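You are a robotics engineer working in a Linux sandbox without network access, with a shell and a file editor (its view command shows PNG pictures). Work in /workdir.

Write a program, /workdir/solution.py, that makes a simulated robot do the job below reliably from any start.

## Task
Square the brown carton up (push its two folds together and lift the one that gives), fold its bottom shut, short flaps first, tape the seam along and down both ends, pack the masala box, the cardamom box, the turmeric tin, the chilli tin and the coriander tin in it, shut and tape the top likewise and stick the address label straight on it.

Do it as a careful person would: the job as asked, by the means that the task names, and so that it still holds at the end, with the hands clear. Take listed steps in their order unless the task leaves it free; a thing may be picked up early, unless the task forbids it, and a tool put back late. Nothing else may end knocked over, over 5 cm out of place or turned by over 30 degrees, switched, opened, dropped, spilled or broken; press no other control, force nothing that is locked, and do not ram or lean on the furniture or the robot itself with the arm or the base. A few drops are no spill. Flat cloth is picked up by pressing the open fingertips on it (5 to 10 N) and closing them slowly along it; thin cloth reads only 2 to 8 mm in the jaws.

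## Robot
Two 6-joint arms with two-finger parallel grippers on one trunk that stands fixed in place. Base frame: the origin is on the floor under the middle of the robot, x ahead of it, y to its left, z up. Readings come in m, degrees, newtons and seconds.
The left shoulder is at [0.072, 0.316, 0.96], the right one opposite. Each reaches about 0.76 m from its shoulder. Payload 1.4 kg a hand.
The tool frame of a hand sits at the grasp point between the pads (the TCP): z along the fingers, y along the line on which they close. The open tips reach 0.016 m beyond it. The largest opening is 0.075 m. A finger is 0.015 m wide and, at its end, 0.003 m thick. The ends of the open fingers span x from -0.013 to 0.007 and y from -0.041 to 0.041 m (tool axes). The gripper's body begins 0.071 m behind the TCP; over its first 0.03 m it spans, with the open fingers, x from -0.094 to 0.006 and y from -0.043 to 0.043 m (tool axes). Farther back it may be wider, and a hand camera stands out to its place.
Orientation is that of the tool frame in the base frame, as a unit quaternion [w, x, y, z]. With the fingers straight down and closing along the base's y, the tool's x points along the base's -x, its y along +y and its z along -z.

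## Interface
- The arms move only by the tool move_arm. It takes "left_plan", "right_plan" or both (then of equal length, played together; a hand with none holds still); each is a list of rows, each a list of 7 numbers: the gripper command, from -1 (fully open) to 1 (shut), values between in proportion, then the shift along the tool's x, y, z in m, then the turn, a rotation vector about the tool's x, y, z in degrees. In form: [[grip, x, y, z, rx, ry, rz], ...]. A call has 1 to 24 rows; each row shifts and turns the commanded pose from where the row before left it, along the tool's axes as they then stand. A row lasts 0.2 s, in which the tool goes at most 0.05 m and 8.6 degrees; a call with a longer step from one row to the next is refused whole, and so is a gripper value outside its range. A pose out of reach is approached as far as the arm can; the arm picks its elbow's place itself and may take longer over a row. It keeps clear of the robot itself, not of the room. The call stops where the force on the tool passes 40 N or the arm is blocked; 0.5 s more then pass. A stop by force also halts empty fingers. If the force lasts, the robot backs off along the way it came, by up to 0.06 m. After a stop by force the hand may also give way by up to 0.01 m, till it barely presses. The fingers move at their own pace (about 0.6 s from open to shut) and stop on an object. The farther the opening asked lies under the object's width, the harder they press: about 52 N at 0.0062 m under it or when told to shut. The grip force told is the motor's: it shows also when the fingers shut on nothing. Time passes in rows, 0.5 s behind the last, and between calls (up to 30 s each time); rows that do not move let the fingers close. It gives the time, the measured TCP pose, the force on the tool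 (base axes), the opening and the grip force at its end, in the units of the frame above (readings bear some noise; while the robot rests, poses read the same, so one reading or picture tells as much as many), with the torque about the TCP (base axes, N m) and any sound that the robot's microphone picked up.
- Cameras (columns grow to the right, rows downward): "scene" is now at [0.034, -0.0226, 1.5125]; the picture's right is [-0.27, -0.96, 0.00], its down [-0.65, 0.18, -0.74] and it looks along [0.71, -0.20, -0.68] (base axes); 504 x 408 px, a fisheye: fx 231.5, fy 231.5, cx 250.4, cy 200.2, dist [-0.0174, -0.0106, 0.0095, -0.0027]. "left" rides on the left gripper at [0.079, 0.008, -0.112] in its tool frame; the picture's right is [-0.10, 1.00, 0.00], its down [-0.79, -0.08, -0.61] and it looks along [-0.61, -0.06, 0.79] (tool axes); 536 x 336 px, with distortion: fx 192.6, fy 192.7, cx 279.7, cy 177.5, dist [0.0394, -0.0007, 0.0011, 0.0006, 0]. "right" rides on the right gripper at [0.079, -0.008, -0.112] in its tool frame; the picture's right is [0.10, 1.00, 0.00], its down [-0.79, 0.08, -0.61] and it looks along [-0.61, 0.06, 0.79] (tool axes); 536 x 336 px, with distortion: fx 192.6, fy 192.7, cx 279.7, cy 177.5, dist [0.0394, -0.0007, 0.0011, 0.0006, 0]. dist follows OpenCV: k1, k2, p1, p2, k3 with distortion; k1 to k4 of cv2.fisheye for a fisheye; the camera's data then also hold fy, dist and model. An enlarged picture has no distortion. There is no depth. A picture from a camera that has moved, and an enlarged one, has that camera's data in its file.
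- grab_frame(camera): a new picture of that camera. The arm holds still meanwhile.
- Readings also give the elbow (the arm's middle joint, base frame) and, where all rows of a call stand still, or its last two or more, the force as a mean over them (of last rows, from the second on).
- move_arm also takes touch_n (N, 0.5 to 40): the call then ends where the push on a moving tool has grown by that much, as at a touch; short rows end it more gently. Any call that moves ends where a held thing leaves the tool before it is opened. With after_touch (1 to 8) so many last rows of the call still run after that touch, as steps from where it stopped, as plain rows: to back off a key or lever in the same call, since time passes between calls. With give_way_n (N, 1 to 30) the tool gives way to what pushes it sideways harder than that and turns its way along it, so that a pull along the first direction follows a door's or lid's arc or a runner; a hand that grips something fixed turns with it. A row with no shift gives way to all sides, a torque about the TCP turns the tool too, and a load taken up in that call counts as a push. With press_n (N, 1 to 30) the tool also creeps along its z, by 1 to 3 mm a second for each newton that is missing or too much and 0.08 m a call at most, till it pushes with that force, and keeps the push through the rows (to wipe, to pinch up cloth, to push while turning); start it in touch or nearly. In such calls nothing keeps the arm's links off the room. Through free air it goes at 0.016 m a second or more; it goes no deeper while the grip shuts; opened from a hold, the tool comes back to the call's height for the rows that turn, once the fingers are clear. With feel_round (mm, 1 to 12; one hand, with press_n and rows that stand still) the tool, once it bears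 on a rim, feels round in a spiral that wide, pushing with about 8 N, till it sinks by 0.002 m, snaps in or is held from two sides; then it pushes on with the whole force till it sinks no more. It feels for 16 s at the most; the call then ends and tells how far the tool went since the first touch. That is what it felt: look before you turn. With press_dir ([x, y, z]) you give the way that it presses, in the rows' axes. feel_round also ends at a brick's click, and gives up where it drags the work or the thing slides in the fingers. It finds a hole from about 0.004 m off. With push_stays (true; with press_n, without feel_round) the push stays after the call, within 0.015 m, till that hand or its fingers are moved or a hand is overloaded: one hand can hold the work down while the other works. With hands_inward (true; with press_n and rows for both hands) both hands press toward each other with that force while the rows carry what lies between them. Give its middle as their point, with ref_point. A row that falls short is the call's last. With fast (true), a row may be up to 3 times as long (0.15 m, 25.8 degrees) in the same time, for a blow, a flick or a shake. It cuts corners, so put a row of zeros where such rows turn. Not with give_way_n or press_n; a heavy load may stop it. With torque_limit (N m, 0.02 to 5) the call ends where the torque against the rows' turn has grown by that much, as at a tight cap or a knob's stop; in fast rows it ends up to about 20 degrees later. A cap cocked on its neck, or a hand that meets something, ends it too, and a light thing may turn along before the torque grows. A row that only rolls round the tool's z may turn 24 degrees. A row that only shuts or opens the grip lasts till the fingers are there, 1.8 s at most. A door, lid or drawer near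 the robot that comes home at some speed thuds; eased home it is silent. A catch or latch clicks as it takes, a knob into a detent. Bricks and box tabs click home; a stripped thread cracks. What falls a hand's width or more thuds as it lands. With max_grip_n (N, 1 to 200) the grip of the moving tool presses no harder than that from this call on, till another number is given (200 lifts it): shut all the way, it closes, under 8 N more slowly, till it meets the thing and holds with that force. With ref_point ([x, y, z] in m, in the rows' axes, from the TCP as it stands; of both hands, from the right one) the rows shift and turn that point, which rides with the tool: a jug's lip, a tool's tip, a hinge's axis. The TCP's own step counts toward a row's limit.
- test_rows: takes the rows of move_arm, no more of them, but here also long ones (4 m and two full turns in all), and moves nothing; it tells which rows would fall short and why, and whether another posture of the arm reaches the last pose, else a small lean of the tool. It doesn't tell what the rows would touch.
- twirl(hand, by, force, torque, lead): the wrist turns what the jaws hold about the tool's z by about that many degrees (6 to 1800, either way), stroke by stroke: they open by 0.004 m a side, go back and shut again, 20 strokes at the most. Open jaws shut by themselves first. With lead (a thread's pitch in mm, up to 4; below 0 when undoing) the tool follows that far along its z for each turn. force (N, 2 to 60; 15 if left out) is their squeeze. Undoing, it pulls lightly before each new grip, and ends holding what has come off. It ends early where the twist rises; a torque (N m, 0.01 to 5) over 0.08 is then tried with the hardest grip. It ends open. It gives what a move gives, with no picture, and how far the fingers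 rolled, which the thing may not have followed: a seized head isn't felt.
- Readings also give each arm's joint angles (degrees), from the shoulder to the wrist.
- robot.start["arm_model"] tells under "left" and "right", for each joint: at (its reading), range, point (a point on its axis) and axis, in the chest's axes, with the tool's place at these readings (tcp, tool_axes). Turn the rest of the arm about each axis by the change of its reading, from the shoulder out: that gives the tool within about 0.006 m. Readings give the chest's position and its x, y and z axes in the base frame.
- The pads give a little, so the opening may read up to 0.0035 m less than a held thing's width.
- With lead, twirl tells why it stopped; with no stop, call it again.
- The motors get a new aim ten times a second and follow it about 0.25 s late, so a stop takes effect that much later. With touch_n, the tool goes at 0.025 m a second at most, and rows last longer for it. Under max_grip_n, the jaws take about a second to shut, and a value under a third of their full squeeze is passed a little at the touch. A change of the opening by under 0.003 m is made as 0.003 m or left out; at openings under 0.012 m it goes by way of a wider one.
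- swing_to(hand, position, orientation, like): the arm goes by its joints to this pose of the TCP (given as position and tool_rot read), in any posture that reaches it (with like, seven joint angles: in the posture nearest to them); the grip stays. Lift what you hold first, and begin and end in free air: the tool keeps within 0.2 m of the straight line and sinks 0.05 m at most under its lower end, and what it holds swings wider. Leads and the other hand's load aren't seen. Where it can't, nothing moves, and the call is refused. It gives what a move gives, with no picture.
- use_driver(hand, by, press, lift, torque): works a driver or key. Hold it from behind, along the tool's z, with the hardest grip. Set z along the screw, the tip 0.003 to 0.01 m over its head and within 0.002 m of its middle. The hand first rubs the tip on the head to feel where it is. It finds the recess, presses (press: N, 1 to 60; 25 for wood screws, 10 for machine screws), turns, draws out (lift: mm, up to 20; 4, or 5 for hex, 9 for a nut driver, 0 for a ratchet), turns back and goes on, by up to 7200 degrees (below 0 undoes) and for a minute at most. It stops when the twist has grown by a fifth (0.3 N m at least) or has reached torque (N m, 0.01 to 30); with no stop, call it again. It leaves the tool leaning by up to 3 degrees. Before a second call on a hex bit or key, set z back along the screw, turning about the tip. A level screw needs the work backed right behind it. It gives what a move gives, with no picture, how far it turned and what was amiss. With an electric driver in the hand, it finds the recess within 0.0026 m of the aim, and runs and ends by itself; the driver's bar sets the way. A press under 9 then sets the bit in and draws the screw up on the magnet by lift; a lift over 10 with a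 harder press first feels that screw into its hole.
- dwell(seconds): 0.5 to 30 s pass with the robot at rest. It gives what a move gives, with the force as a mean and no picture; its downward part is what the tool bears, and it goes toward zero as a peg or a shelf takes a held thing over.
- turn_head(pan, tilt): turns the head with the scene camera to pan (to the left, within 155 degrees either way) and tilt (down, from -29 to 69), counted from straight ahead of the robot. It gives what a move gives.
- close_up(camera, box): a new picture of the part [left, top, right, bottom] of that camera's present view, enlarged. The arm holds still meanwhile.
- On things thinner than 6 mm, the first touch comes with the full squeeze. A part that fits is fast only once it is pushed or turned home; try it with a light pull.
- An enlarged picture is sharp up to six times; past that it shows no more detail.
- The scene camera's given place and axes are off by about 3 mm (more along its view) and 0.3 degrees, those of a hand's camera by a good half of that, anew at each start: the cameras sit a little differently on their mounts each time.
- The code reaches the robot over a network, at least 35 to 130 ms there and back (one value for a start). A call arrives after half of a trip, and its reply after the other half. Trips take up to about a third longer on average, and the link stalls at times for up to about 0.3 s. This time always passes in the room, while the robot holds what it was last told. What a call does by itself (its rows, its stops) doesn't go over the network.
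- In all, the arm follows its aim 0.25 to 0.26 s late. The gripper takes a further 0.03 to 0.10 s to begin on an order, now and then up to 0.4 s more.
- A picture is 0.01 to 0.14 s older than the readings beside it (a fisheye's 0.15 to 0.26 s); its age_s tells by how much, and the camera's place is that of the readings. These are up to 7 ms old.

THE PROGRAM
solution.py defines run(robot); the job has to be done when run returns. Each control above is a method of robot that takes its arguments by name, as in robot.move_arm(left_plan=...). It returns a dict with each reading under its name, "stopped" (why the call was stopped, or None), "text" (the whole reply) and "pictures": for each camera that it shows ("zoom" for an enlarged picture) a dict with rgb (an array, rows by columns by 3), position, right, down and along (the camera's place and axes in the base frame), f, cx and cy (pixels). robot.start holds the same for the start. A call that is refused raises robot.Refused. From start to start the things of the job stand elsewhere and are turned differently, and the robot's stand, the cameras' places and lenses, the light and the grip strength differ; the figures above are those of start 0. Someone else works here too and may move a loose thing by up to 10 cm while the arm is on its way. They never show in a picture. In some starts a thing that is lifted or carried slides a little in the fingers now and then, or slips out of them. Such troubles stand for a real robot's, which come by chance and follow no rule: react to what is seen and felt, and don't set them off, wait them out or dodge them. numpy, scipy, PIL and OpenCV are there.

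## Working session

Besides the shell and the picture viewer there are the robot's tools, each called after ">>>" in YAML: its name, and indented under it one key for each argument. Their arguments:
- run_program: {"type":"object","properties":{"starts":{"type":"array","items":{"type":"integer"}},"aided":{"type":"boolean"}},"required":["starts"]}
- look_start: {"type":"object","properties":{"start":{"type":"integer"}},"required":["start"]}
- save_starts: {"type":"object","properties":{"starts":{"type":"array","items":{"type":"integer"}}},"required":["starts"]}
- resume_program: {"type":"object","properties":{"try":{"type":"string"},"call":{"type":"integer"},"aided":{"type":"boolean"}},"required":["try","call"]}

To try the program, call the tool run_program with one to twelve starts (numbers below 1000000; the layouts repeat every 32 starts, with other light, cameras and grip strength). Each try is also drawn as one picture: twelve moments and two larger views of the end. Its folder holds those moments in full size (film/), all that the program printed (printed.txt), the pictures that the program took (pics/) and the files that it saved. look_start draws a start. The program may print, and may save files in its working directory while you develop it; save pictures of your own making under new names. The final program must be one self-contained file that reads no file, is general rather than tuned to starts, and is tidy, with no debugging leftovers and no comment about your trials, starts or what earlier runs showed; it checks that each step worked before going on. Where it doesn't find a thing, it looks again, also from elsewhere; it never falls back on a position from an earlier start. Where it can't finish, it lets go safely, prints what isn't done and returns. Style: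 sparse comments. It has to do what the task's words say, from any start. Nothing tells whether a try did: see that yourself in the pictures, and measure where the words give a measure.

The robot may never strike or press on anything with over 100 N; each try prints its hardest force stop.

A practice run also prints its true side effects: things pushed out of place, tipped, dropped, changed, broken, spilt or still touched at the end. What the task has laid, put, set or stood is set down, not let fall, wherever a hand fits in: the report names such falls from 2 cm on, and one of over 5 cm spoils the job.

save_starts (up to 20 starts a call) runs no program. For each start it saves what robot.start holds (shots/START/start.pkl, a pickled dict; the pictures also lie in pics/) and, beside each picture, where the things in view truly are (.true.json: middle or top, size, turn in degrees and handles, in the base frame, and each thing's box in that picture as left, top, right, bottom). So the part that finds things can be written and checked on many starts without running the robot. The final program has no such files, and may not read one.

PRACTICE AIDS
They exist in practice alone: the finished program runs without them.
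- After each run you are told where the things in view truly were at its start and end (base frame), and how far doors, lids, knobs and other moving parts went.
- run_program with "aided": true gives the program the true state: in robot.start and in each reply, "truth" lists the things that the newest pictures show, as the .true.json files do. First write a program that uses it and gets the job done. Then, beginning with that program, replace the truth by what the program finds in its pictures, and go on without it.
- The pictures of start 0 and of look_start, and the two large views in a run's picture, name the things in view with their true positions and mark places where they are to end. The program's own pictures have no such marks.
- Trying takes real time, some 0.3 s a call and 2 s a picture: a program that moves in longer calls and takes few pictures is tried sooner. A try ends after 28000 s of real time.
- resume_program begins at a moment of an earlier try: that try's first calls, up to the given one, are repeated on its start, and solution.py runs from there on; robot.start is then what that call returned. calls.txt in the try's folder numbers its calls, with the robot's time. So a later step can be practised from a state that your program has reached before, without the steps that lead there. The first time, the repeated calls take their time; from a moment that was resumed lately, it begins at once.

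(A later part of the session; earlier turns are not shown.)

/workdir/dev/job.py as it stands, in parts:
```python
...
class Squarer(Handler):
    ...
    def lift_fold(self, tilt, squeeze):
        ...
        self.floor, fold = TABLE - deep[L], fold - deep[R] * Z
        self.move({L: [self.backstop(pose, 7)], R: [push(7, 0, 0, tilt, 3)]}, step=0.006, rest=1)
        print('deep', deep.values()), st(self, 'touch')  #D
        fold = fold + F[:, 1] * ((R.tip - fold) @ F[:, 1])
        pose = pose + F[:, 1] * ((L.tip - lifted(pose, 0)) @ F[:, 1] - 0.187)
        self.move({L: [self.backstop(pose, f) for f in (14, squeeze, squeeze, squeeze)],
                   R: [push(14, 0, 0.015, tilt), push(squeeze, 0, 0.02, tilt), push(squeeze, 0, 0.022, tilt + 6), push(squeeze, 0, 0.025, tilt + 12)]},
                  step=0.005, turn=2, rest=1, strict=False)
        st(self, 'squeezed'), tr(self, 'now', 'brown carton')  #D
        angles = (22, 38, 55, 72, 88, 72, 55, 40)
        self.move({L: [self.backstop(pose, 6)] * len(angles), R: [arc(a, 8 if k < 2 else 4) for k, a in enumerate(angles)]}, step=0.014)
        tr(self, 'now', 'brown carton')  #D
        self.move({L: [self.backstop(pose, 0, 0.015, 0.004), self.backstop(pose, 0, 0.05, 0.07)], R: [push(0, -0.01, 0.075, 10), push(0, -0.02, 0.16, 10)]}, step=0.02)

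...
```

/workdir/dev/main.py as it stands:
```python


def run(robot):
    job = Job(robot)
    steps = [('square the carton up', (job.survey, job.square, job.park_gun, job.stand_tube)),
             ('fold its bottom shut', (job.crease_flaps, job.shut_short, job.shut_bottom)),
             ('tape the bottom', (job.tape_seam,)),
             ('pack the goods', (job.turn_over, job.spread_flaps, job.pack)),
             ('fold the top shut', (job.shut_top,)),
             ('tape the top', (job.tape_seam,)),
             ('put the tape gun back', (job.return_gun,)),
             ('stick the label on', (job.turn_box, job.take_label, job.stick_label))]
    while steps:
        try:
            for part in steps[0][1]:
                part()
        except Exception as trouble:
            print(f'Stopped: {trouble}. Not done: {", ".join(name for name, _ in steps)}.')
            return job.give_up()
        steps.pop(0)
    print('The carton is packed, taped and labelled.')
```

```bash
cd /workdir/dev; sed -n '/    def flap_pose/,/    def fold_short/p;/    def into_reach/,/    def raise_long/p;/    def true_tube/,/    def crease(/p' job.py | grep -v '#D$'; cd ..; for d in runs/14[08]_start*; do grep -h -A3 "spread r" $d/log.txt | grep "T:" | sed -n '2,4p' | sed 's/brown carton//; s/[bf]tf=[-0-9]* //g; s/[blrf]bf=[-0-9]* *//g; s/   T: //; s/,792//; s/\/90//' | tr '\n' '|'; grep -B1 "== spread_flaps" $d/log.txt | head -1 | cut -c9-45; done
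```

```text
    def true_tube(self, flaps, slack=1):
        """A little shear may stay: the short flaps take it out as they go in."""
        for k in range(6):
            if abs(self.shear) < 3.5 * slack + 3 * k and self.box_at(BENCH, 0.02 * slack, 6 * slack):
                return
            self.attempt(self.shear_back if self.box_at(BENCH, 0.07, 28) else self.fetch_box)
            self.see_box(self.box.c[2], flaps, BENCH, 90)
        if abs(self.shear) > 20 or not self.box_at(BENCH, 0.04 * slack, 12 * slack):
            raise Failed('the carton does not stay square and in its place')

    def crease(self, k):
    def flap_pose(self, arm, short, angle, face=1, force=0.0):
        """The shut fingertips on the flap of that arm's side, from outside (face 1) or from inside."""
        t, n = self.box.t, self.box.n
        inward = -arm.side * (t if short else n)
        aside = np.interp(angle, (0, 45), (0, 0.035)) * (arm.side > 0 and self.box.c[2] == RIM)
        hinge = self.box.c - (inward * LENGTH / 2 + 0.012 * n if short else inward * WIDTH / 2 + aside * t)
        if short and arm.side > 0:
            R = tool(-Z + np.interp(angle, (30, 120), (0.7, 0.45)) * inward, t)
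        elif short:
            R = tool(-Z + np.interp(angle, (-30, 0, 120), (0.95, 0.75, 0.45)) * n, -n)
        else:
            R = tool(-Z + (0.8 * inward - 0.7 * t if arm.side > 0 else 0.6 * inward - 0.1 * t), t)
        s, c = sincos(angle)
        along, normal = s * inward + c * Z, face * (s * Z - c * inward)
        tip = hinge + 0.054 * along + 0.006 * normal
        if face * angle < 0:
            tip = hinge + FLAP * along - 0.02 * Z - 0.006 * face * inward
        return fingertip(arm, tip, arm.leant(tip - 0.016 * R[:, 2], R, 2), -force * normal)

    def bar_pose(self, h):
        """The slanted back of the right fingers level over both short flaps."""
        R = rot(self.box.t, -5) @ tool(-Z - 0.79 * self.box.t, -self.box.t)
        return self.box.at(-0.058, -0.027, h) - R @ vec(-0.005, 0, 0.016), R, 1

    def reach_flaps(self, arms, short, angle, face=1):
        goal = {a: self.flap_pose(a, short, angle, face) for a in arms}
        over = {a: lifted(p, self.box.c[2] + 0.125) for a, (p, R, _) in goal.items()}
        self.travel({a: (over[a], a.leant(over[a], goal[a][1]), 1) for a in arms})
        self.settle(*arms, within=0.006)
        self.move({a: [goal[a]] for a in arms}, step=0.02)
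        self.settle(*arms, within=0.005)

    def sweep(self, arms, short, start, end, face=1, force=0.0):
        angles = np.linspace(start, end, 2 + int(abs(end - start) / 15))[1:]
        self.move({a: [self.flap_pose(a, short, k, face, force) for k in angles] for a in arms}, step=0.016, rest=int(force > 0))

    def rise(self, *arms):
        self.move({a: [(p := lifted(a.cp, self.box.c[2] + 0.125), a.leant(p, a.cR))] for a in arms})

    def fold_short(self):
    def into_reach(self):
        self.place_box((*BENCH[:2], 148), 0.06, 8)

    def shut_top(self):
        self.into_reach()
        self.tuck_short((15, 15, *self.flaps[2:]), self.into_reach)
        self.flaps[:2] = 65
        self.on_box(self.fold_long_over)

    def raise_long(self, end):
 471,90/-30 ltf=-50 rtf=-80| 460,96/-30 ltf=-24 rtf=-40|471,87,793/-29 ltf=-76 rtf=-39| 437,17 152,0,-41,-36,-38,-38 err 3,-
 469,91/-30 ltf=-59 rtf=-75| 467,91/-30 ltf=-28 rtf=-37|470,88,793/-30 ltf=-78 rtf=-37| 435,20 150,0,-44,-32,-42,-43 err 4,-
 465,98/-31 ltf=-52 rtf=-74| 462,99/-31 ltf=-24 rtf=-36|468,94,793/-30 ltf=-73 rtf=-36| 431,24 150,0,-40,-33,-47,-42 err 2,-
 474,100/-31 ltf=-56 rtf=-78| 473,100/-31 ltf=-26 rtf=-38|475,99,793/-31 ltf=-69 rtf=-38| 438,31 150,0,-37,-37,-48,-43 err 3,-
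 468,93/-31 ltf=-49 rtf=-78| 456,99/-31 ltf=-22 rtf=-38|467,91,793/-30 ltf=-79 rtf=-38| 431,22 151,0,-42,-37,-38,-43 err 3,-
 472,104/-31 ltf=-50 rtf=-78| 461,111/-31 ltf=-23 rtf=-39|471,102,794/-29 ltf=-72 rtf=-39| 435,34 151,0,-38,-33,-42,-43 err 0,-
 469,93/-31 ltf=-54 rtf=-77| 467,93/-31 ltf=-25 rtf=-38|469,91,793/-31 ltf=-74 rtf=-38| 432,24 150,0,-38,-33,-38,-43 err 2,-
 458,86/-28 ltf=-52 rtf=-78| 456,87/-28 ltf=-24 rtf=-38|461,84,793/-27 ltf=-78 rtf=-38| 428,13 153,0,-42,-32,-49,-39 err 2,-
 466,91/-30 ltf=-44 rtf=-77| 453,99/-29 ltf=-20 rtf=-38|465,89,793/-28 ltf=-78 rtf=-38| 432,19 153,0,-41,-34,-44,-38 err 2,-
 459,93/-26 ltf=-52 rtf=-76| 453,96/-26 ltf=-24 rtf=-38|459,92,793/-25 ltf=-78 rtf=-38| 428,20 156,0,-42,-32,-46,-39 err 1,-
 466,95/-27 ltf=-51 rtf=-79| 454,102/-27 ltf=-24 rtf=-39|464,92,793/-25 ltf=-75 rtf=-39| 435,21 156,0,-42,-39,-40,-43 err 4,-
 467,91/-30 ltf=-48 rtf=-79| 427,118/-29 ltf=-22 rtf=-34| 353,135/-23 ltf=-22 rtf=-40| 323,63 158,0,-23,-34,-40,-38 err 0,-
 467,96/-33 ltf=-42 rtf=-80| 435,120/-34 ltf=-20 rtf=-44|360,171,797/-38/94 ltf=-20 rtf=-47| 306,103 145,0,-27,-43,-53,-43 err -7
 466,99/-31 ltf=-47 rtf=-76| 455,105/-31 ltf=-22 rtf=-38|465,97,793/-30 ltf=-73 rtf=-38| 428,28 151,0,-39,-34,-39,-38 err 0,-
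 460,95/-29 ltf=-48 rtf=-76| 449,102/-28 ltf=-22 rtf=-38|458,95,794/-27 ltf=-76 rtf=-38| 427,26 154,0,-44,-37,-40,-43 err 3,-
 468,92/-32 ltf=-63 rtf=-77| 468,92/-32 ltf=-30 rtf=-38|470,90,793/-31 ltf=-78 rtf=-38| 432,21 150,0,-42,-34,-42,-39 err 1,-
 459,93/-29 ltf=-54 rtf=-76| 453,97/-29 ltf=-25 rtf=-38|459,92,793/-28 ltf=-77 rtf=-37| 425,23 153,0,-43,-30,-40,-38 err 2,-
 463,89/-31 ltf=-42 rtf=-79| 450,97/-31 ltf=-19 rtf=-39|461,89,793/-30 ltf=-76 rtf=-39| 425,21 151,0,-42,-37,-43,-38 err 1,-
 475,103/-31 ltf=-56 rtf=-78| 474,104/-31 ltf=-26 rtf=-38|478,99/-30 ltf=-74 rtf=-38| 441,30 151,0,-38,-33,-38,-43 err 1,-
 464,94/-32 ltf=-54 rtf=-78| 462,96/-32 ltf=-25 rtf=-39|468,89/-31 ltf=-76 rtf=-39| 430,22 150,0,-42,-34,-39,-38 err 2,-
 464,93/-31 ltf=-48 rtf=-78| 452,100/-31 ltf=-22 rtf=-39|465,90,793/-30 ltf=-78 rtf=-39| 430,22 151,0,-42,-37,-43,-43 err 4,-
 468,97/-30 ltf=-47 rtf=-79| 455,104/-30 ltf=-21 rtf=-39|465,96,794/-28 ltf=-77 rtf=-39| 432,26 152,0,-44,-34,-46,-43 err 2,-
 475,101/-30 ltf=-48 rtf=-77| 460,111/-30 ltf=-22 rtf=-38|472,100,794/-28 ltf=-77 rtf=-38| 439,30 153,0,-41,-33,-48,-40 err 2,-
```

```bash
cd /workdir/dev; wc -l base.py see.py job.py main.py; cat mkfinal.sh; cat upto; grep -n "^class \|    def " job.py
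```

```text
   437 base.py
   517 see.py
  1724 job.py
    21 main.py
  2699 total
#!/bin/bash
cd /workdir/dev; cat base.py see.py job.py main.py | grep -v '#D$' > ${1:-/workdir/solution.py}; python3 -m py_compile ${1:-/workdir/solution.py}; python3 -m pyflakes ${1:-/workdir/solution.py} 2>/dev/null; wc ${1:-/workdir/solution.py}
#!/bin/bash
# usage: upto STAGE [tags to look at]
cd /workdir/dev; echo "LAST = '$1'; PEEK = '$2'.split()" > /tmp/last.py; ./mk.sh e1.py /tmp/last.py
3:class Failed(Exception):
11:class Box:
14:    def __init__(self, x, y, yaw, rim):
19:    def at(self, s=0.0, w=0.0, h=0.0):
22:    def local(self, p):
25:    def block(self, above, around=0.0):
50:class Bench(Body):
53:    def __init__(self, robot):
58:    def rooms(self, arm, Q, gap):
66:    def rest(self, *arms):
72:    def get_clear(self, a):
81:    def set_down_here(self, a):
89:    def back_off(self):
107:    def persist(self, step, *args, review=lambda: False):
120:    def attempt(self, step, *args):
129:    def until(self, done, failure, step, *args, tries=5):
137:    def without_arms(self, pic, spare=0.008):
143:    def look(self, at, half=80):
151:    def glance(self, arm, blue=None):
159:    def peer(self, at):
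166:    def on_table(self, p):
170:    def note_card(self, x, low, high):
174:    def card_in(self, pic):
178:    def survey(self):
201:    def calibrate(self, arm, nearer):
219:    def search(self, what, places, find):
230:    def note(self, name, pose):
233:    def see_goods(self, *names):
236:        def find(pic, overturned=False):
251:    def note_gun(self, pose):
255:    def see_gun(self):
256:        def find(pic):
265:    def see_feeder(self):
271:    def see_flat(self):
281:class Handler(Bench):
284:    def best_pose(self, p, R, cost, gap, ignore, clear=0.012):
296:    def grasp(self, name, pitches, rolls=(0,)):
310:    def any_grasp(self, name):
313:    def pick(self, name, way):
333:    def put(self, p, gap=0.075):
341:    def lay(self, name, pose, p, R):
348:    def set_aside(self, name, zones):
371:    def clear(self, zones):
388:class Squarer(Handler):
391:    def flat_goal(self):
400:    def flat_zones(self):
406:    def slide_flat(self):
417:            def tip(a, s):
420:            def press(a, s, h=0.0, force=0.0, draw=0.0):
433:    def see_tube(self, near):
440:    def backstop(self, pose, force, off=0.0, h=0.0):
446:    def lift_fold(self, tilt, squeeze):
452:        def push(force, inward, up, lean, onto=0.0):
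456:        def arc(angle, force):
477:    def overbend(self, most):
482:        def hook(angle, h=0.0, back=0.0, push=(0, 0, 0)):
504:    def square(self):
557:class Gunner(Squarer):
560:    def gun_room(self, poses):
567:    def parking(self):
579:    def take_gun(self, grip):
593:    def take_fallen_gun(self, grip, force=200):
603:    def lift_gun(self, p, grip, widest, force=200):
616:    def in_hand(self):
619:    def hold_gun(self, grip):
622:    def gun_slid(self):
632:    def on_gun(self, points):
635:    def lay_gun(self, pose):
647:    def leave_gun(self, pose):
656:    def let_tip(self, pose):
664:    def ease(self, pose, grips):
670:    def can_hold(self, holds):
681:    def set_gun_tilted(self, tilts):
694:    def overturn_gun(self):
705:    def draw_gun(self):
710:        def press(s, h=0.0, force=0.0):
723:    def right_gun(self):
730:    def flip_gun(self, turn, swing, skew, way_down, place):
734:        def lay():
753:    def move_gun(self, goal):
768:    def free_place(self, yaw, share):
773:    def gun_at(self, goal):
778:    def bring_gun(self, goal):
782:    def park_gun(self):
799:class Folder(Gunner):
802:    def see_box(self, rim, flaps, near=None, span=45):
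812:    def restore(self, flaps):
820:    def on_box(self, step, *args):
823:    def box_at(self, pose, within, degrees):
826:    def note_box(self, pose, rim):
831:    def stands(self):
833:        def find(pic):
848:    def take_flap(self, edge, yaw, pitch):
860:    def stand_up(self, edge, yaw, end):
862:        def room(pitch):
873:    def set_down(self, edge, yaw):
885:    def raise_tube(self):
892:    def stand_tube(self):
902:    def fetch_box(self):
904:        def flaps(box, shear):
909:        def lean(edge, yaw):
923:    def shear_back(self):
929:        def holds(pose, back=0.0, gap=0.0):
949:    def true_tube(self, flaps, slack=1):
959:    def crease(self, k):
964:        def hold(angle, back=0.0, gap=0.0):
988:    def creased(self, k, flaps, tries):
997:    def crease_flaps(self):
1003:    def flap_pose(self, arm, short, angle, face=1, force=0.0):
1022:    def bar_pose(self, h):
1027:    def reach_flaps(self, arms, short, angle, face=1):
1036:    def sweep(self, arms, short, start, end, face=1, force=0.0):
1040:    def rise(self, *arms):
1043:    def fold_short(self):
1052:    def press_home(self, *arms):
1061:    def press_long(self):
1071:    def nip(self, end):
1075:        def straddle(h, gap=0.075, off=0.026):
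1097:    def fold_long(self):
1104:    def tuck_short(self, flaps, mend):
1116:    def shut_short(self):
1125:    def shut_bottom(self):
1133:    def into_reach(self):
1136:    def shut_top(self):
1142:    def raise_long(self, end):
1151:    def fold_long_over(self):
1178:    def pinch_way(self, arm, tips, inward):
1185:    def steer_box(self, goal, on_the_spot):
1193:        def out(arm, s):
1196:        def tip(arm, s, off=0.0):
1201:        def pinch(s, off=0.0, force=0.0):
1213:    def place_box(self, goal, within, degrees, suits=lambda: True):
1223:    def make_room(self):
1229:    def clamp(self, centre, yaw, roll, force=0.0, off=0.0):
1237:    def roll_over(self):
1244:        def rolled(angle):
1265:    def note_upended(self, pose):
1268:    def stand_upright(self):
1274:    def posture(self, pic):
1288:    def turn_over(self):
1298:    def bend_out(self, arms, short, start):
1307:    def spread_long(self):
1314:    def spread_short(self):
1326:    def spread_flaps(self):
1337:class Taper(Folder):
1340:    def gun_pose(self, s, h, lean, along=0.0, onto=0.0):
1346:    def roll(self, *way, step=0.01):
1353:    def hover(self, s, h, lean):
1357:    def sight_roller(self):
1378:    def check_grip(self):
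1382:    def pin(self, at, R, gap, force, above):
1394:    def unpin(self, aside):
1397:    def is_shut(self):
1403:    def hold_shut(self):
1416:    def start_tape(self):
1435:    def land_roller(self):
1446:    def press_on(self, s, lean):
1452:    def end_tape(self):
1475:    def card_room(self, box):
1478:    def has_room_to_tape(self):
1482:    def place_to_tape(self):
1486:    def lay_tape(self):
1505:    def taped(self):
1513:    def tape_seam(self):
1521:class Packer(Taper):
1522:    def free_slot(self, name):
1536:    def sight_held(self, name, hang):
1544:    def pack_one(self, name):
1570:    def packed(self, name):
1578:    def pack(self):
1597:class Job(Packer):
1598:    def return_gun(self):
1601:    def turn_box(self):
1604:    def label_end(self, depth, pinch):
1607:    def pinch_worth(self, pinch):
1615:    def pinch_label(self, middle, depth):
1632:    def peel_label(self):
1651:    def take_label(self):
1654:    def label_hold(self, ahead, h):
1657:    def aim_label(self):
1677:    def dab(self, at, force, gap=0.0):
1682:    def press_label(self, s, w):
1690:    def lay_label(self):
1704:    def see_label(self):
1714:    def stick_label(self):
1721:    def give_up(self):
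```

```bash
cd /workdir/dev; cat base.py
```

```text
from contextlib import suppress
from copy import copy
from functools import lru_cache, partial

import numpy as np
import cv2
from scipy.spatial.transform import Rotation as Rot
from scipy.optimize import least_squares

TABLE = 0.74
X, Y, Z = np.eye(3)
SWEEP = np.array([1.0, 1.0, 0.8, 0.5, 0.5, 0.3])
STIFFNESS = np.array([350.0, 350.0, 350.0, 10.0, 11.0, 10.0])
AXES = ('right', 'down', 'along')
SAG = np.array([-0.0014, 0.0, -0.0002])
FIXTURES = ('other arm', 'upper arm', 'trunk', 'table', 'wall', 'card', 'unseen')


def vec(*a):
    return np.array(a, float)


def unit(v):
    v = np.asarray(v, float)
    return v / np.linalg.norm(v)


def rot(axis, deg):
    return Rot.from_rotvec(unit(axis) * np.radians(deg)).as_matrix()


def turn_between(Ra, Rb):
    return Rot.from_matrix(Ra.T @ Rb).as_rotvec(degrees=True)


def tool(z, x):
    """Tool frame with the fingers along z and the camera on the side of x."""
    z = unit(z)
    x = unit(np.asarray(x, float) - z * np.dot(x, z))
    return np.column_stack([x, np.cross(z, x), z])


def down(yaw=0.0):
    return rot(Z, yaw) @ tool(-Z, -X)


def wrap(a, period=360.0):
    return (a + period / 2) % period - period / 2


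def heading(v):
    return np.degrees(np.arctan2(v[1], v[0]))


def sincos(deg):
    return np.sin(np.radians(deg)), np.cos(np.radians(deg))


def yawed(deg):
    s, c = sincos(deg)
    return np.array([[c, -s, 0], [s, c, 0], [0, 0, 1.0]])


def lifted(p, z):
    return vec(p[0], p[1], z)


class Chain:
    def __init__(self, model, chest, side, zeros):
        used = [0, 1, 3, 4, 5, 6]
        self.side = side
        self.at = np.radians(np.array(model['at'])[used])
        self.limits = np.radians(np.array(model['range'])[used]) + zeros[:, None]
        self.points = np.array(model['point'])[used] + chest
        self.axes = np.array([unit(a) for a in np.array(model['axis'])[used]])
        self.cross = [np.cross(np.eye(3), a) for a in self.axes]
        self.tcp = np.array(model['tcp']) + chest
        self.R = Rot.from_matrix(np.array(model['tool_axes']).T).as_matrix()
        self.level = [v[0] for v in self.fk(np.radians([[0, 0, 90, 0, 90, 0]]))]
        self.base = lifted(self.level[2][0], 0)

    def fk(self, Q):
        """Tool positions and orientations, and the joints' points and axes, for rows of joint angles."""
        R, t, P, A = np.tile(np.eye(3), (len(Q), 1, 1)), np.zeros((len(Q), 3)), [], []
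        for i in range(6):
            P.append(R @ self.points[i] + t)
            A.append(R @ self.axes[i])
            a, K = (Q[:, i] - self.at[i])[:, None, None], self.cross[i]
            R = R @ (np.eye(3) + np.sin(a) * K + (1 - np.cos(a)) * (K @ K))
            t = P[-1] - R @ self.points[i]
        return R @ self.tcp + t, R @ self.R, np.stack(P, 1), np.stack(A, 1)

    def ik(self, p, R):
        """Joint angles for one or many poses, and their margin in degrees to the limits (below 0: out of reach)."""
        tcp, flat, (_, shoulder, elbow, knuckle, wrist, _), _ = self.level
        wrist, fore, upper = lifted(wrist, knuckle[2]), knuckle - elbow, elbow[2] - shoulder[2]
        M = R @ flat.T
        w = p + M @ (wrist - tcp) - self.base
        swing = np.arctan2(w[..., 1], w[..., 0])
        c, s = np.cos(swing), np.sin(swing)
        aside = M[..., 1, :] * c[..., None] - M[..., 0, :] * s[..., None]
        pitch = np.arctan2(-M[..., 2, 0], M[..., 0, 0] * c + M[..., 1, 0] * s)
        link, long = wrist[0] - knuckle[0], np.hypot(fore[0], fore[2])
        out = np.hypot(w[..., 0], w[..., 1]) - link * np.cos(pitch) - shoulder[0] + self.base[0]
        up = w[..., 2] + link * np.sin(pitch) - shoulder[2]
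        bend = np.arccos(np.clip((out ** 2 + up ** 2 - upper ** 2 - long ** 2) / (2 * upper * long), -1, 1))
        q2 = np.arctan2(out, up) - np.arctan2(long * np.sin(bend), upper + long * np.cos(bend))
        q3 = bend + np.arctan2(fore[2], fore[0])
        q = np.stack([-self.side * swing, q2, q3, pitch - q2 - q3 + np.pi / 2, np.pi / 2 + self.side * np.arcsin(np.clip(aside[..., 0], -1, 1)),
                      self.side * np.arctan2(aside[..., 2], aside[..., 1])], -1)
        margin = np.minimum(q - self.limits[:, 0], self.limits[:, 1] - q).min(-1)
        return q, np.degrees(np.minimum(margin, 0.5 * bend - 0.12))


class Arm:
    """Holds true poses. They differ from those read and ordered, as the zero of each joint is off."""

    def __init__(self, name, start):
        self.name, self.side = name, 1 if name == 'left' else -1
        self.model, self.chest = start['arm_model'][name], np.array(start['chest position'])
        self.zeros = np.zeros(6)
        self.chain = self.nominal = Chain(self.model, self.chest, self.side, self.zeros)
        self.let_go()
        self.read(start)
        self.resync()
        self.grip = 1.0 if self.squeeze > 5 else opening(self.gap)

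    def rezero(self, zeros):
        """With the fingers down in front of the shoulder, the place that is read is right."""
        q = self.nominal.ik(self.nominal.base + (0.31, 0, 0.82), down())[0]
        before, after = self.nominal.fk(np.array([q, q + zeros]))[0]
        self.zeros, self.chain = zeros, Chain(self.model, self.chest + before - after + SAG, self.side, zeros)

    def converted(self, Q, p, R, way):
        """Poses that ride with the hand at these joint angles, from read to true (way 1) or back (way -1)."""
        source, target = (self.nominal, self.chain)[::way]
        (p0, R0, _, _), (p1, R1, _, _) = source.fk(Q), target.fk(Q + way * self.zeros)
        turn = R1 @ R0.transpose(0, 2, 1)
        return p1 + np.einsum('nij,nj->ni', turn, p - p0), turn @ R

    def truly(self, p, R):
        return [v[0] for v in self.converted(self.q[None] - self.zeros, p, R, 1)]

    def ordered(self, way):
        p, R, grips = (np.array(v) for v in zip(*way))
        return list(zip(*self.converted(self.chain.ik(p, R)[0], p, R, -1), grips))

    def read(self, r):
        n = self.name
        w, x, y, z = r[n + '_tool_rot']
        self.q = np.radians(np.array(r[n + '_joint angles'])[[0, 1, 3, 4, 5, 6]]) + self.zeros
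        self.p, self.R = self.truly(r[n + '_position'], Rot.from_quat([x, y, z, w]).as_matrix())
        self.force = np.array(r.get(n + '_mean force', r[n + '_contact_force']))
        self.torque = np.array(r[n + '_wrist_torque'])
        self.gap = r[n + '_finger_gap']
        self.squeeze = r[n + '_gripper_force']

    @property
    def tip(self):
        return self.p + 0.016 * self.R[:, 2]

    def let_go(self):
        self.load, self.put_back = np.zeros((0, 4)), None

    def resync(self):
        self.cp, self.cR = self.sent = self.p, self.R
        self.untrim()

    def untrim(self):
        self.trim, self.twist = np.zeros(3), np.eye(3)

    def balls(self, Q, gap, loaded=True):
        """Centres and radii of balls that cover arm, hand and load, for rows of joint angles."""
        p, R, P, A = self.chain.fk(np.atleast_2d(Q))
        hand = np.vstack([hand_spheres(gap), self.load[:None if loaded else 0]])
        joints = (p + R @ vec(-0.044, 0, -0.185), P[:, 3], P[:, 2], P[:, 1])
        links = [np.linspace(a, b, n, axis=1) for a, b, n in zip(joints, joints[1:], (3, 7, 7))]
        motor = joints[0] + 0.062 * self.side * A[:, 4]
        centres = np.concatenate([p[:, None] + hand[:, :3] @ R.transpose(0, 2, 1), motor[:, None], *links], axis=1)
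        return centres, np.r_[hand[:, 3], np.full(18, 0.038)]

    def loaded(self, p, R, *pushes):
        """The command under which the soft arm rests at p, R while it exerts each (force, at point)."""
        q = self.chain.ik(p, R)[0][None]
        p0, _, P, A = (v[0] for v in self.chain.fk(q))
        tau = sum(np.cross(A, at - P) @ force for force, at in pushes)
        p1, R1, _, _ = self.chain.fk(q + tau / STIFFNESS)
        return p + p1[0] - p0, R1[0]

    def margin(self, p, R):
        return self.chain.ik(p, R)[1]

    def leant(self, p, R, margin=5):
        """R with the fingers leant outward as far as the arm needs to reach p."""
        leans = Rot.from_rotvec(np.arange(0, 60, 1.5)[:, None] * unit(np.cross(p - self.chain.base, Z)), degrees=True).as_matrix() @ R
        return leans[np.argmax(self.margin(p, leans) > margin)]


def opening(gap):
    return float(np.clip(1 - 2 * gap / 0.075, -1, 1))


def subdivided(ways, step, turn):
    """Ways of equal length, filled in so that no row of any of them shifts or turns too far."""
    full = [[way[0]] for way in ways]
    for k in range(1, len(ways[0])):
        legs = [(way[k][0] - way[k - 1][0], turn_between(way[k - 1][1], way[k][1])) for way in ways]
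        n = max(1, *(int(np.ceil(max(np.linalg.norm(d) / step, np.linalg.norm(r) / turn) - 1e-6)) for d, r in legs))
        for rows, way, (d, r) in zip(full, ways, legs):
            (p, R, _), grip = way[k - 1], way[k][2]
            rows += [(p + d * s, R @ Rot.from_rotvec(r * s, degrees=True).as_matrix(), grip) for s in np.arange(1, n + 1) / n]
    return full


def filled(corners, step):
    return np.vstack([np.linspace(a, b, 2 + int(np.abs(b - a).max() / step)) for a, b in zip(corners, corners[1:])])


class Upset(Exception):
    """A step went wrong in a way that another try may mend."""


class Body:
    def __init__(self, robot):
        self.robot = robot
        self.L, self.R = Arm('left', robot.start), Arm('right', robot.start)
        self.last = robot.start
        self.heard = []
        self.blocks = {'table': [(vec(0.7, 0, TABLE - 0.1), np.eye(3), vec(1.0, 2.0, 0.2))],
                       'trunk': [(vec(-0.03, 0, 1.1), np.eye(3), vec(0.1, 0.12, 1.0)), (vec(0.04, 0, 0.875), np.eye(3), vec(0.244, 0.836, 0.04))]}
        self.dice = np.random.default_rng(0)

    def take(self, r):
        if 'left_position' in r:
            self.L.read(r)
            self.R.read(r)
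            self.last = r
            self.heard += str(r.get('heard', '')).split(', ')
        return r

    def move(self, paths, step=0.035, turn=7.5, rest=0, strict=True, **options):
        """Plays waypoints (position, orientation, grip) of one or both arms in step. Tells why it stopped, if it did."""
        wanted, ways = {}, []
        for a, way in paths.items():
            wanted[a] = (a.cp, a.cR, a.grip)
            ways.append([(*a.sent, a.grip)])
            for k in range(max(len(w) for w in paths.values())):
                p, R, g = (old if new is None else new for old, new in zip(wanted[a], (*way[min(k, len(way) - 1)], None, None)))
                wanted[a] = (p, a.leant(p, R, 0), g)
                ways[-1].append((p + a.trim, a.twist @ wanted[a][1], g))
        ways = {a: [way[0]] + [(p, a.leant(p, R, 0), g) for p, R, g in way[1:]] for a, way in zip(paths, subdivided(ways, step, turn))}
        rows = {a: [[float(v) for v in (g, *(R0.T @ (p - p0)), *turn_between(R0, R))] for (p0, R0, _), (p, R, g) in zip(way, way[1:])]
                + [[float(way[-1][2])] + [0.0] * 6] * rest for a, way in zip(paths, subdivided([a.ordered(ways[a]) for a in paths], 0.0495, 8.55))}
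        total = len(next(iter(rows.values())))
        size = int(np.ceil(total / np.ceil(total / 24)))
        for i in range(0, total, size):
            r = self.take(self.robot.move_arm(**{a.name + '_plan': rows[a][i:i + size] for a in paths}, **options))
            why = r['stopped'] or next((k for k in r if 'out of reach' in k), None)
            if why:
                for a in paths:
                    a.resync()
                    a.grip = rows[a][i][0]
                lost = [a for a in (self.L, self.R) if 'left the tool' in why and a.name + ' hand' in why and len(a.load)]
                for a in lost:
                    a.let_go()
                if strict or lost:
                    raise Upset(why)
                return why
        for a in paths:
            a.cp, a.cR, a.grip = np.array(wanted[a][0]), np.array(wanted[a][1]), wanted[a][2]
            a.sent = ways[a][-1][:2]
        return None

    def settle(self, *arms, pose=None, within=0.002):
        """Trims the commands till the soft arms read the wanted poses."""
        for _ in range(3):
            off = {a: pose or (a.cp, a.cR) for a in arms}
            off = {a: (p, R) for a, (p, R) in off.items()
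                   if np.linalg.norm(p - a.p) > within or np.linalg.norm(turn_between(a.R, R)) > 1.2}
            if not off:
                return
            for a, (p, R) in off.items():
                a.trim = a.trim + p - a.p
                a.twist = a.twist @ R @ a.R.T
            self.move({a: [(None,)] for a in off}, rest=1)

    def feel(self, poses, way, start=0.008, most=0.014):
        """Moves the hands in small steps along way till each bears on something. Tells how far beyond its pose that is."""
        self.move({a: [(p - start * way, *more)] for a, (p, *more) in poses.items()}, step=0.014)
        going = list(poses)
        for depth in np.arange(0.005 - start, most + 0.003, 0.005):
            before = {a: a.p for a in going}
            self.move({a: [(poses[a][0] + depth * way,)] for a in going}, rest=1)
            going = [a for a in going if (a.p - before[a]) @ way > 0.0022]
            if not going:
                break
        return {a: (a.p - poses[a][0]) @ way for a in poses}

    def other(self, arm):
        return self.R if arm is self.L else self.L

    def rooms(self, arm, Q, gap):
        """How far the arm stays from each thing and from the robot itself, for rows of joint angles."""
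        (c, r), other = arm.balls(Q, gap), self.other(arm)
        return {'other arm': apart(c, r, *other.balls(other.q, other.gap)), 'upper arm': apart(c[:, :-17], r[:-17], c[:, -5:], r[-5:]),
                **{name: np.min([(outside(c, *k) - r)[:, :-2].min(1) for k in blocks], axis=0) for name, blocks in self.blocks.items()}}

    def room(self, arm, Q, gap, ignore=()):
        return np.min([room for name, room in self.rooms(arm, Q, gap).items() if name not in ignore], axis=0)

    def route(self, arm, goal, gap):
        """Joint corners of a short way to the goal. It gives loose things a wide berth and comes at them head on."""
        ends = np.array([arm.q, goal])
        tight, (tips, hands, _, _) = self.rooms(arm, ends, gap), arm.chain.fk(ends)
        berths = [(name, *((0.026, 0.2) if name in FIXTURES else (0.042, 0.5))) for name in tight]

        def rated(way):
            Q = filled(way, 0.07)
            near, rooms = np.linalg.norm(arm.chain.fk(Q)[0][:, None] - tips, axis=2), self.rooms(arm, Q, gap)
            lack = sum(max((np.minimum(wide, (tight[name] - 0.004 + slope * near).min(1)) - rooms[name]).max(), 0) for name, wide, slope in berths)
            return 400 * lack + np.linalg.norm(np.diff(way, axis=0) * SWEEP, axis=1).sum(), lack, way

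        def best_of(vias, *others):
            return min((*others, *(rated(np.array([ends[0], *np.clip(v, low, high), ends[1]])) for v in vias)), key=lambda r: r[0])

        if not rated(ends)[1]:
            return ends
        low, high = (arm.chain.limits + vec(0.12, -0.12)).T
        best = best_of(ends - np.radians([0, a, e, 0, 0, 0]) for a in (0, 10, 25) for e in (0, 15, 30))
        for k in (1, 0):
            offs = tips[k] + np.array([d * unit(way) for d in (0.05, 0.1) for way in (Z, -hands[k][:, 2], 1.01 * Z - hands[k][:, 2])])
            q, margin = arm.chain.ik(offs, np.array([arm.leant(p, hands[k]) for p in offs]))
            best = best_of(((best[2][1], v) if k else (v, best[2][2]) for v in (ends[k], *q[margin > 0])), best)
        for k in range(260):
            if k >= 20 and best[1] < 0.00003 * k:
                break
            moved = self.dice.choice([[1, 0], [0, 1], [1, 1]])[:, None] * self.dice.normal(0, self.dice.choice([0.05, 0.15, 0.4]), 6)
            best = best_of([best[2][1:3] + moved], best)
        self.lack = best[1], k  #D
        return best[2]

    def paced(self, arm, way, gap, step):
        """Poses along the way, a row apart, and closer together where room is scarce."""
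        Q = filled(way, 0.025)
        p, R, _, _ = arm.chain.fk(Q)
        pace = np.clip(0.6 * self.room(arm, Q[1:], gap, ignore=('upper arm',)), min(step, 0.018), step)
        turns = Rot.from_matrix(R[:-1].transpose(0, 2, 1) @ R[1:]).magnitude()
        rows = np.r_[0, np.cumsum(np.maximum(np.linalg.norm(np.diff(p, axis=0), axis=1), 0.33 * turns) / pace)]
        picked = np.linspace(0, rows[-1], 2 + int(rows[-1]))[1:]
        return list(zip(*arm.chain.fk(np.array([np.interp(picked, rows, q) for q in Q.T]).T)[:2]))

    def travel(self, goals, step=0.045, **options):
        """Takes arms through free air to poses (position, orientation and grip, if that changes)."""
        for a, (p, R, *grip) in goals.items():
            R = a.leant(p, R, 0)
            gap = max(a.gap, 0.0375 * (1 - grip[0])) if grip else a.gap
            goal = a.chain.ik(p, R)[0]
            if self.rooms(a, goal, gap)['trunk'][0] < -0.008:
                raise Upset(f'the {a.name} hand has no room beside the robot')
            for last in (False, True):
                poses = self.paced(a, self.route(a, goal, gap), gap, min(step, 0.033) if len(a.load) else step)
                a.untrim()
                why = self.move({a: [(*w, *grip) for w in (*poses[:-1], (p, R))]}, 0.048, 8.45, strict=last, **options)
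                if not why:
                    break
                if 'out of reach' not in why:
                    raise Upset(why)

    def go(self, arm, p=None, R=None, grip=None, **options):
        return self.move({arm: [(p, R, grip)]}, **options)

    def play(self, *way, **options):
        return self.move({a: [poses[a] for poses in way] for a in way[0]}, **options)


class View:
    def __init__(self, pic):
        self.rgb = np.asarray(pic['rgb'])
        self.o = np.array(pic['position'], float)
        self.R = Rot.from_matrix(np.column_stack([pic[k] for k in AXES])).as_matrix()
        self.K = np.array([[pic['f'], 0, pic['cx']], [0, pic.get('fy', pic['f']), pic['cy']], [0, 0, 1.0]])
        self.fisheye = pic.get('model') == 'fisheye'
        self.dist = np.array(pic.get('dist', np.zeros(5)), float)

    def project(self, points):
        c = (np.asarray(points, float) - self.o) @ self.R
        flat = c.reshape(-1, 3)
        k = self.dist
        if self.fisheye:
            r = np.hypot(flat[:, 0], flat[:, 1]) + 1e-12
            t = np.arctan2(r, flat[:, 2])
            s = t * (1 + k[0] * t ** 2 + k[1] * t ** 4 + k[2] * t ** 6 + k[3] * t ** 8) / r
            u, v = flat[:, 0] * s, flat[:, 1] * s
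        else:
            x, y = (flat[:, :2] / np.maximum(flat[:, 2:], 1e-3)).T
            r2 = np.minimum(x * x + y * y, 9.0)
            s = 1 + k[0] * r2 + k[1] * r2 ** 2
            u = x * s + 2 * k[2] * x * y + k[3] * (r2 + 2 * x * x)
            v = y * s + k[2] * (r2 + 2 * y * y) + 2 * k[3] * x * y
        uv = np.stack([u * self.K[0, 0] + self.K[0, 2], v * self.K[1, 1] + self.K[1, 2]], -1)
        return uv.reshape(c.shape[:-1] + (2,))

    def rays(self, uv):
        uv = np.asarray(uv, float)
        undo = cv2.fisheye.undistortPoints if self.fisheye else cv2.undistortPoints
        n = undo(uv.reshape(-1, 1, 2), self.K, self.dist).reshape(-1, 2)
        return (np.c_[n, np.ones(len(n))] @ self.R.T).reshape(uv.shape[:-1] + (3,))

    def on_plane(self, uv, z):
        d = self.rays(uv)
        return self.o + d * (z - self.o[2]) / d[..., 2:]


@lru_cache(64)
def hand_spheres(gap):
    """Rows of x, y, z, radius in the tool frame."""
    s = []
    for z, thick in ((0.013, 0.003), (0.004, 0.006), (-0.008, 0.009), (-0.022, 0.013), (-0.038, 0.019), (-0.055, 0.026)):
        r, back = thick / 2, -0.005 - 1.26 * (0.015 - z)
        for x in np.linspace(0.006 - r, back + r, 2 + int(-back / 0.015)):
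            s += [(x, side * (gap / 2 + r), z, r) for side in (-1, 1)]
    s += [(x, y, -0.083, 0.012) for x in np.linspace(-0.085, -0.006, 6) for y in np.linspace(-0.035, 0.035, 5)]
    s += [(-0.044, 0, z, 0.032) for z in (-0.115, -0.14, -0.165)]
    s += [(0.08, 0, -0.125, 0.019), (0.055, 0, -0.13, 0.013), (0.03, 0, -0.13, 0.013), (0.005, 0, -0.13, 0.013)]
    return np.array(s)


def apart(centres, radii, others, sizes):
    """The least gap between two sets of balls, for each row."""
    d = (centres ** 2).sum(2)[:, :, None] + (others ** 2).sum(2)[:, None] - 2 * centres @ others.transpose(0, 2, 1)
    return (np.sqrt(np.maximum(d, 0)) - radii[:, None] - sizes).min((1, 2))


def outside(points, middle, axes, size):
    """Signed distance of points from a block."""
    d = np.abs((points - middle) @ axes) - np.asarray(size) / 2
    return np.linalg.norm(np.maximum(d, 0), axis=-1) + np.minimum(d.max(-1), 0)
```

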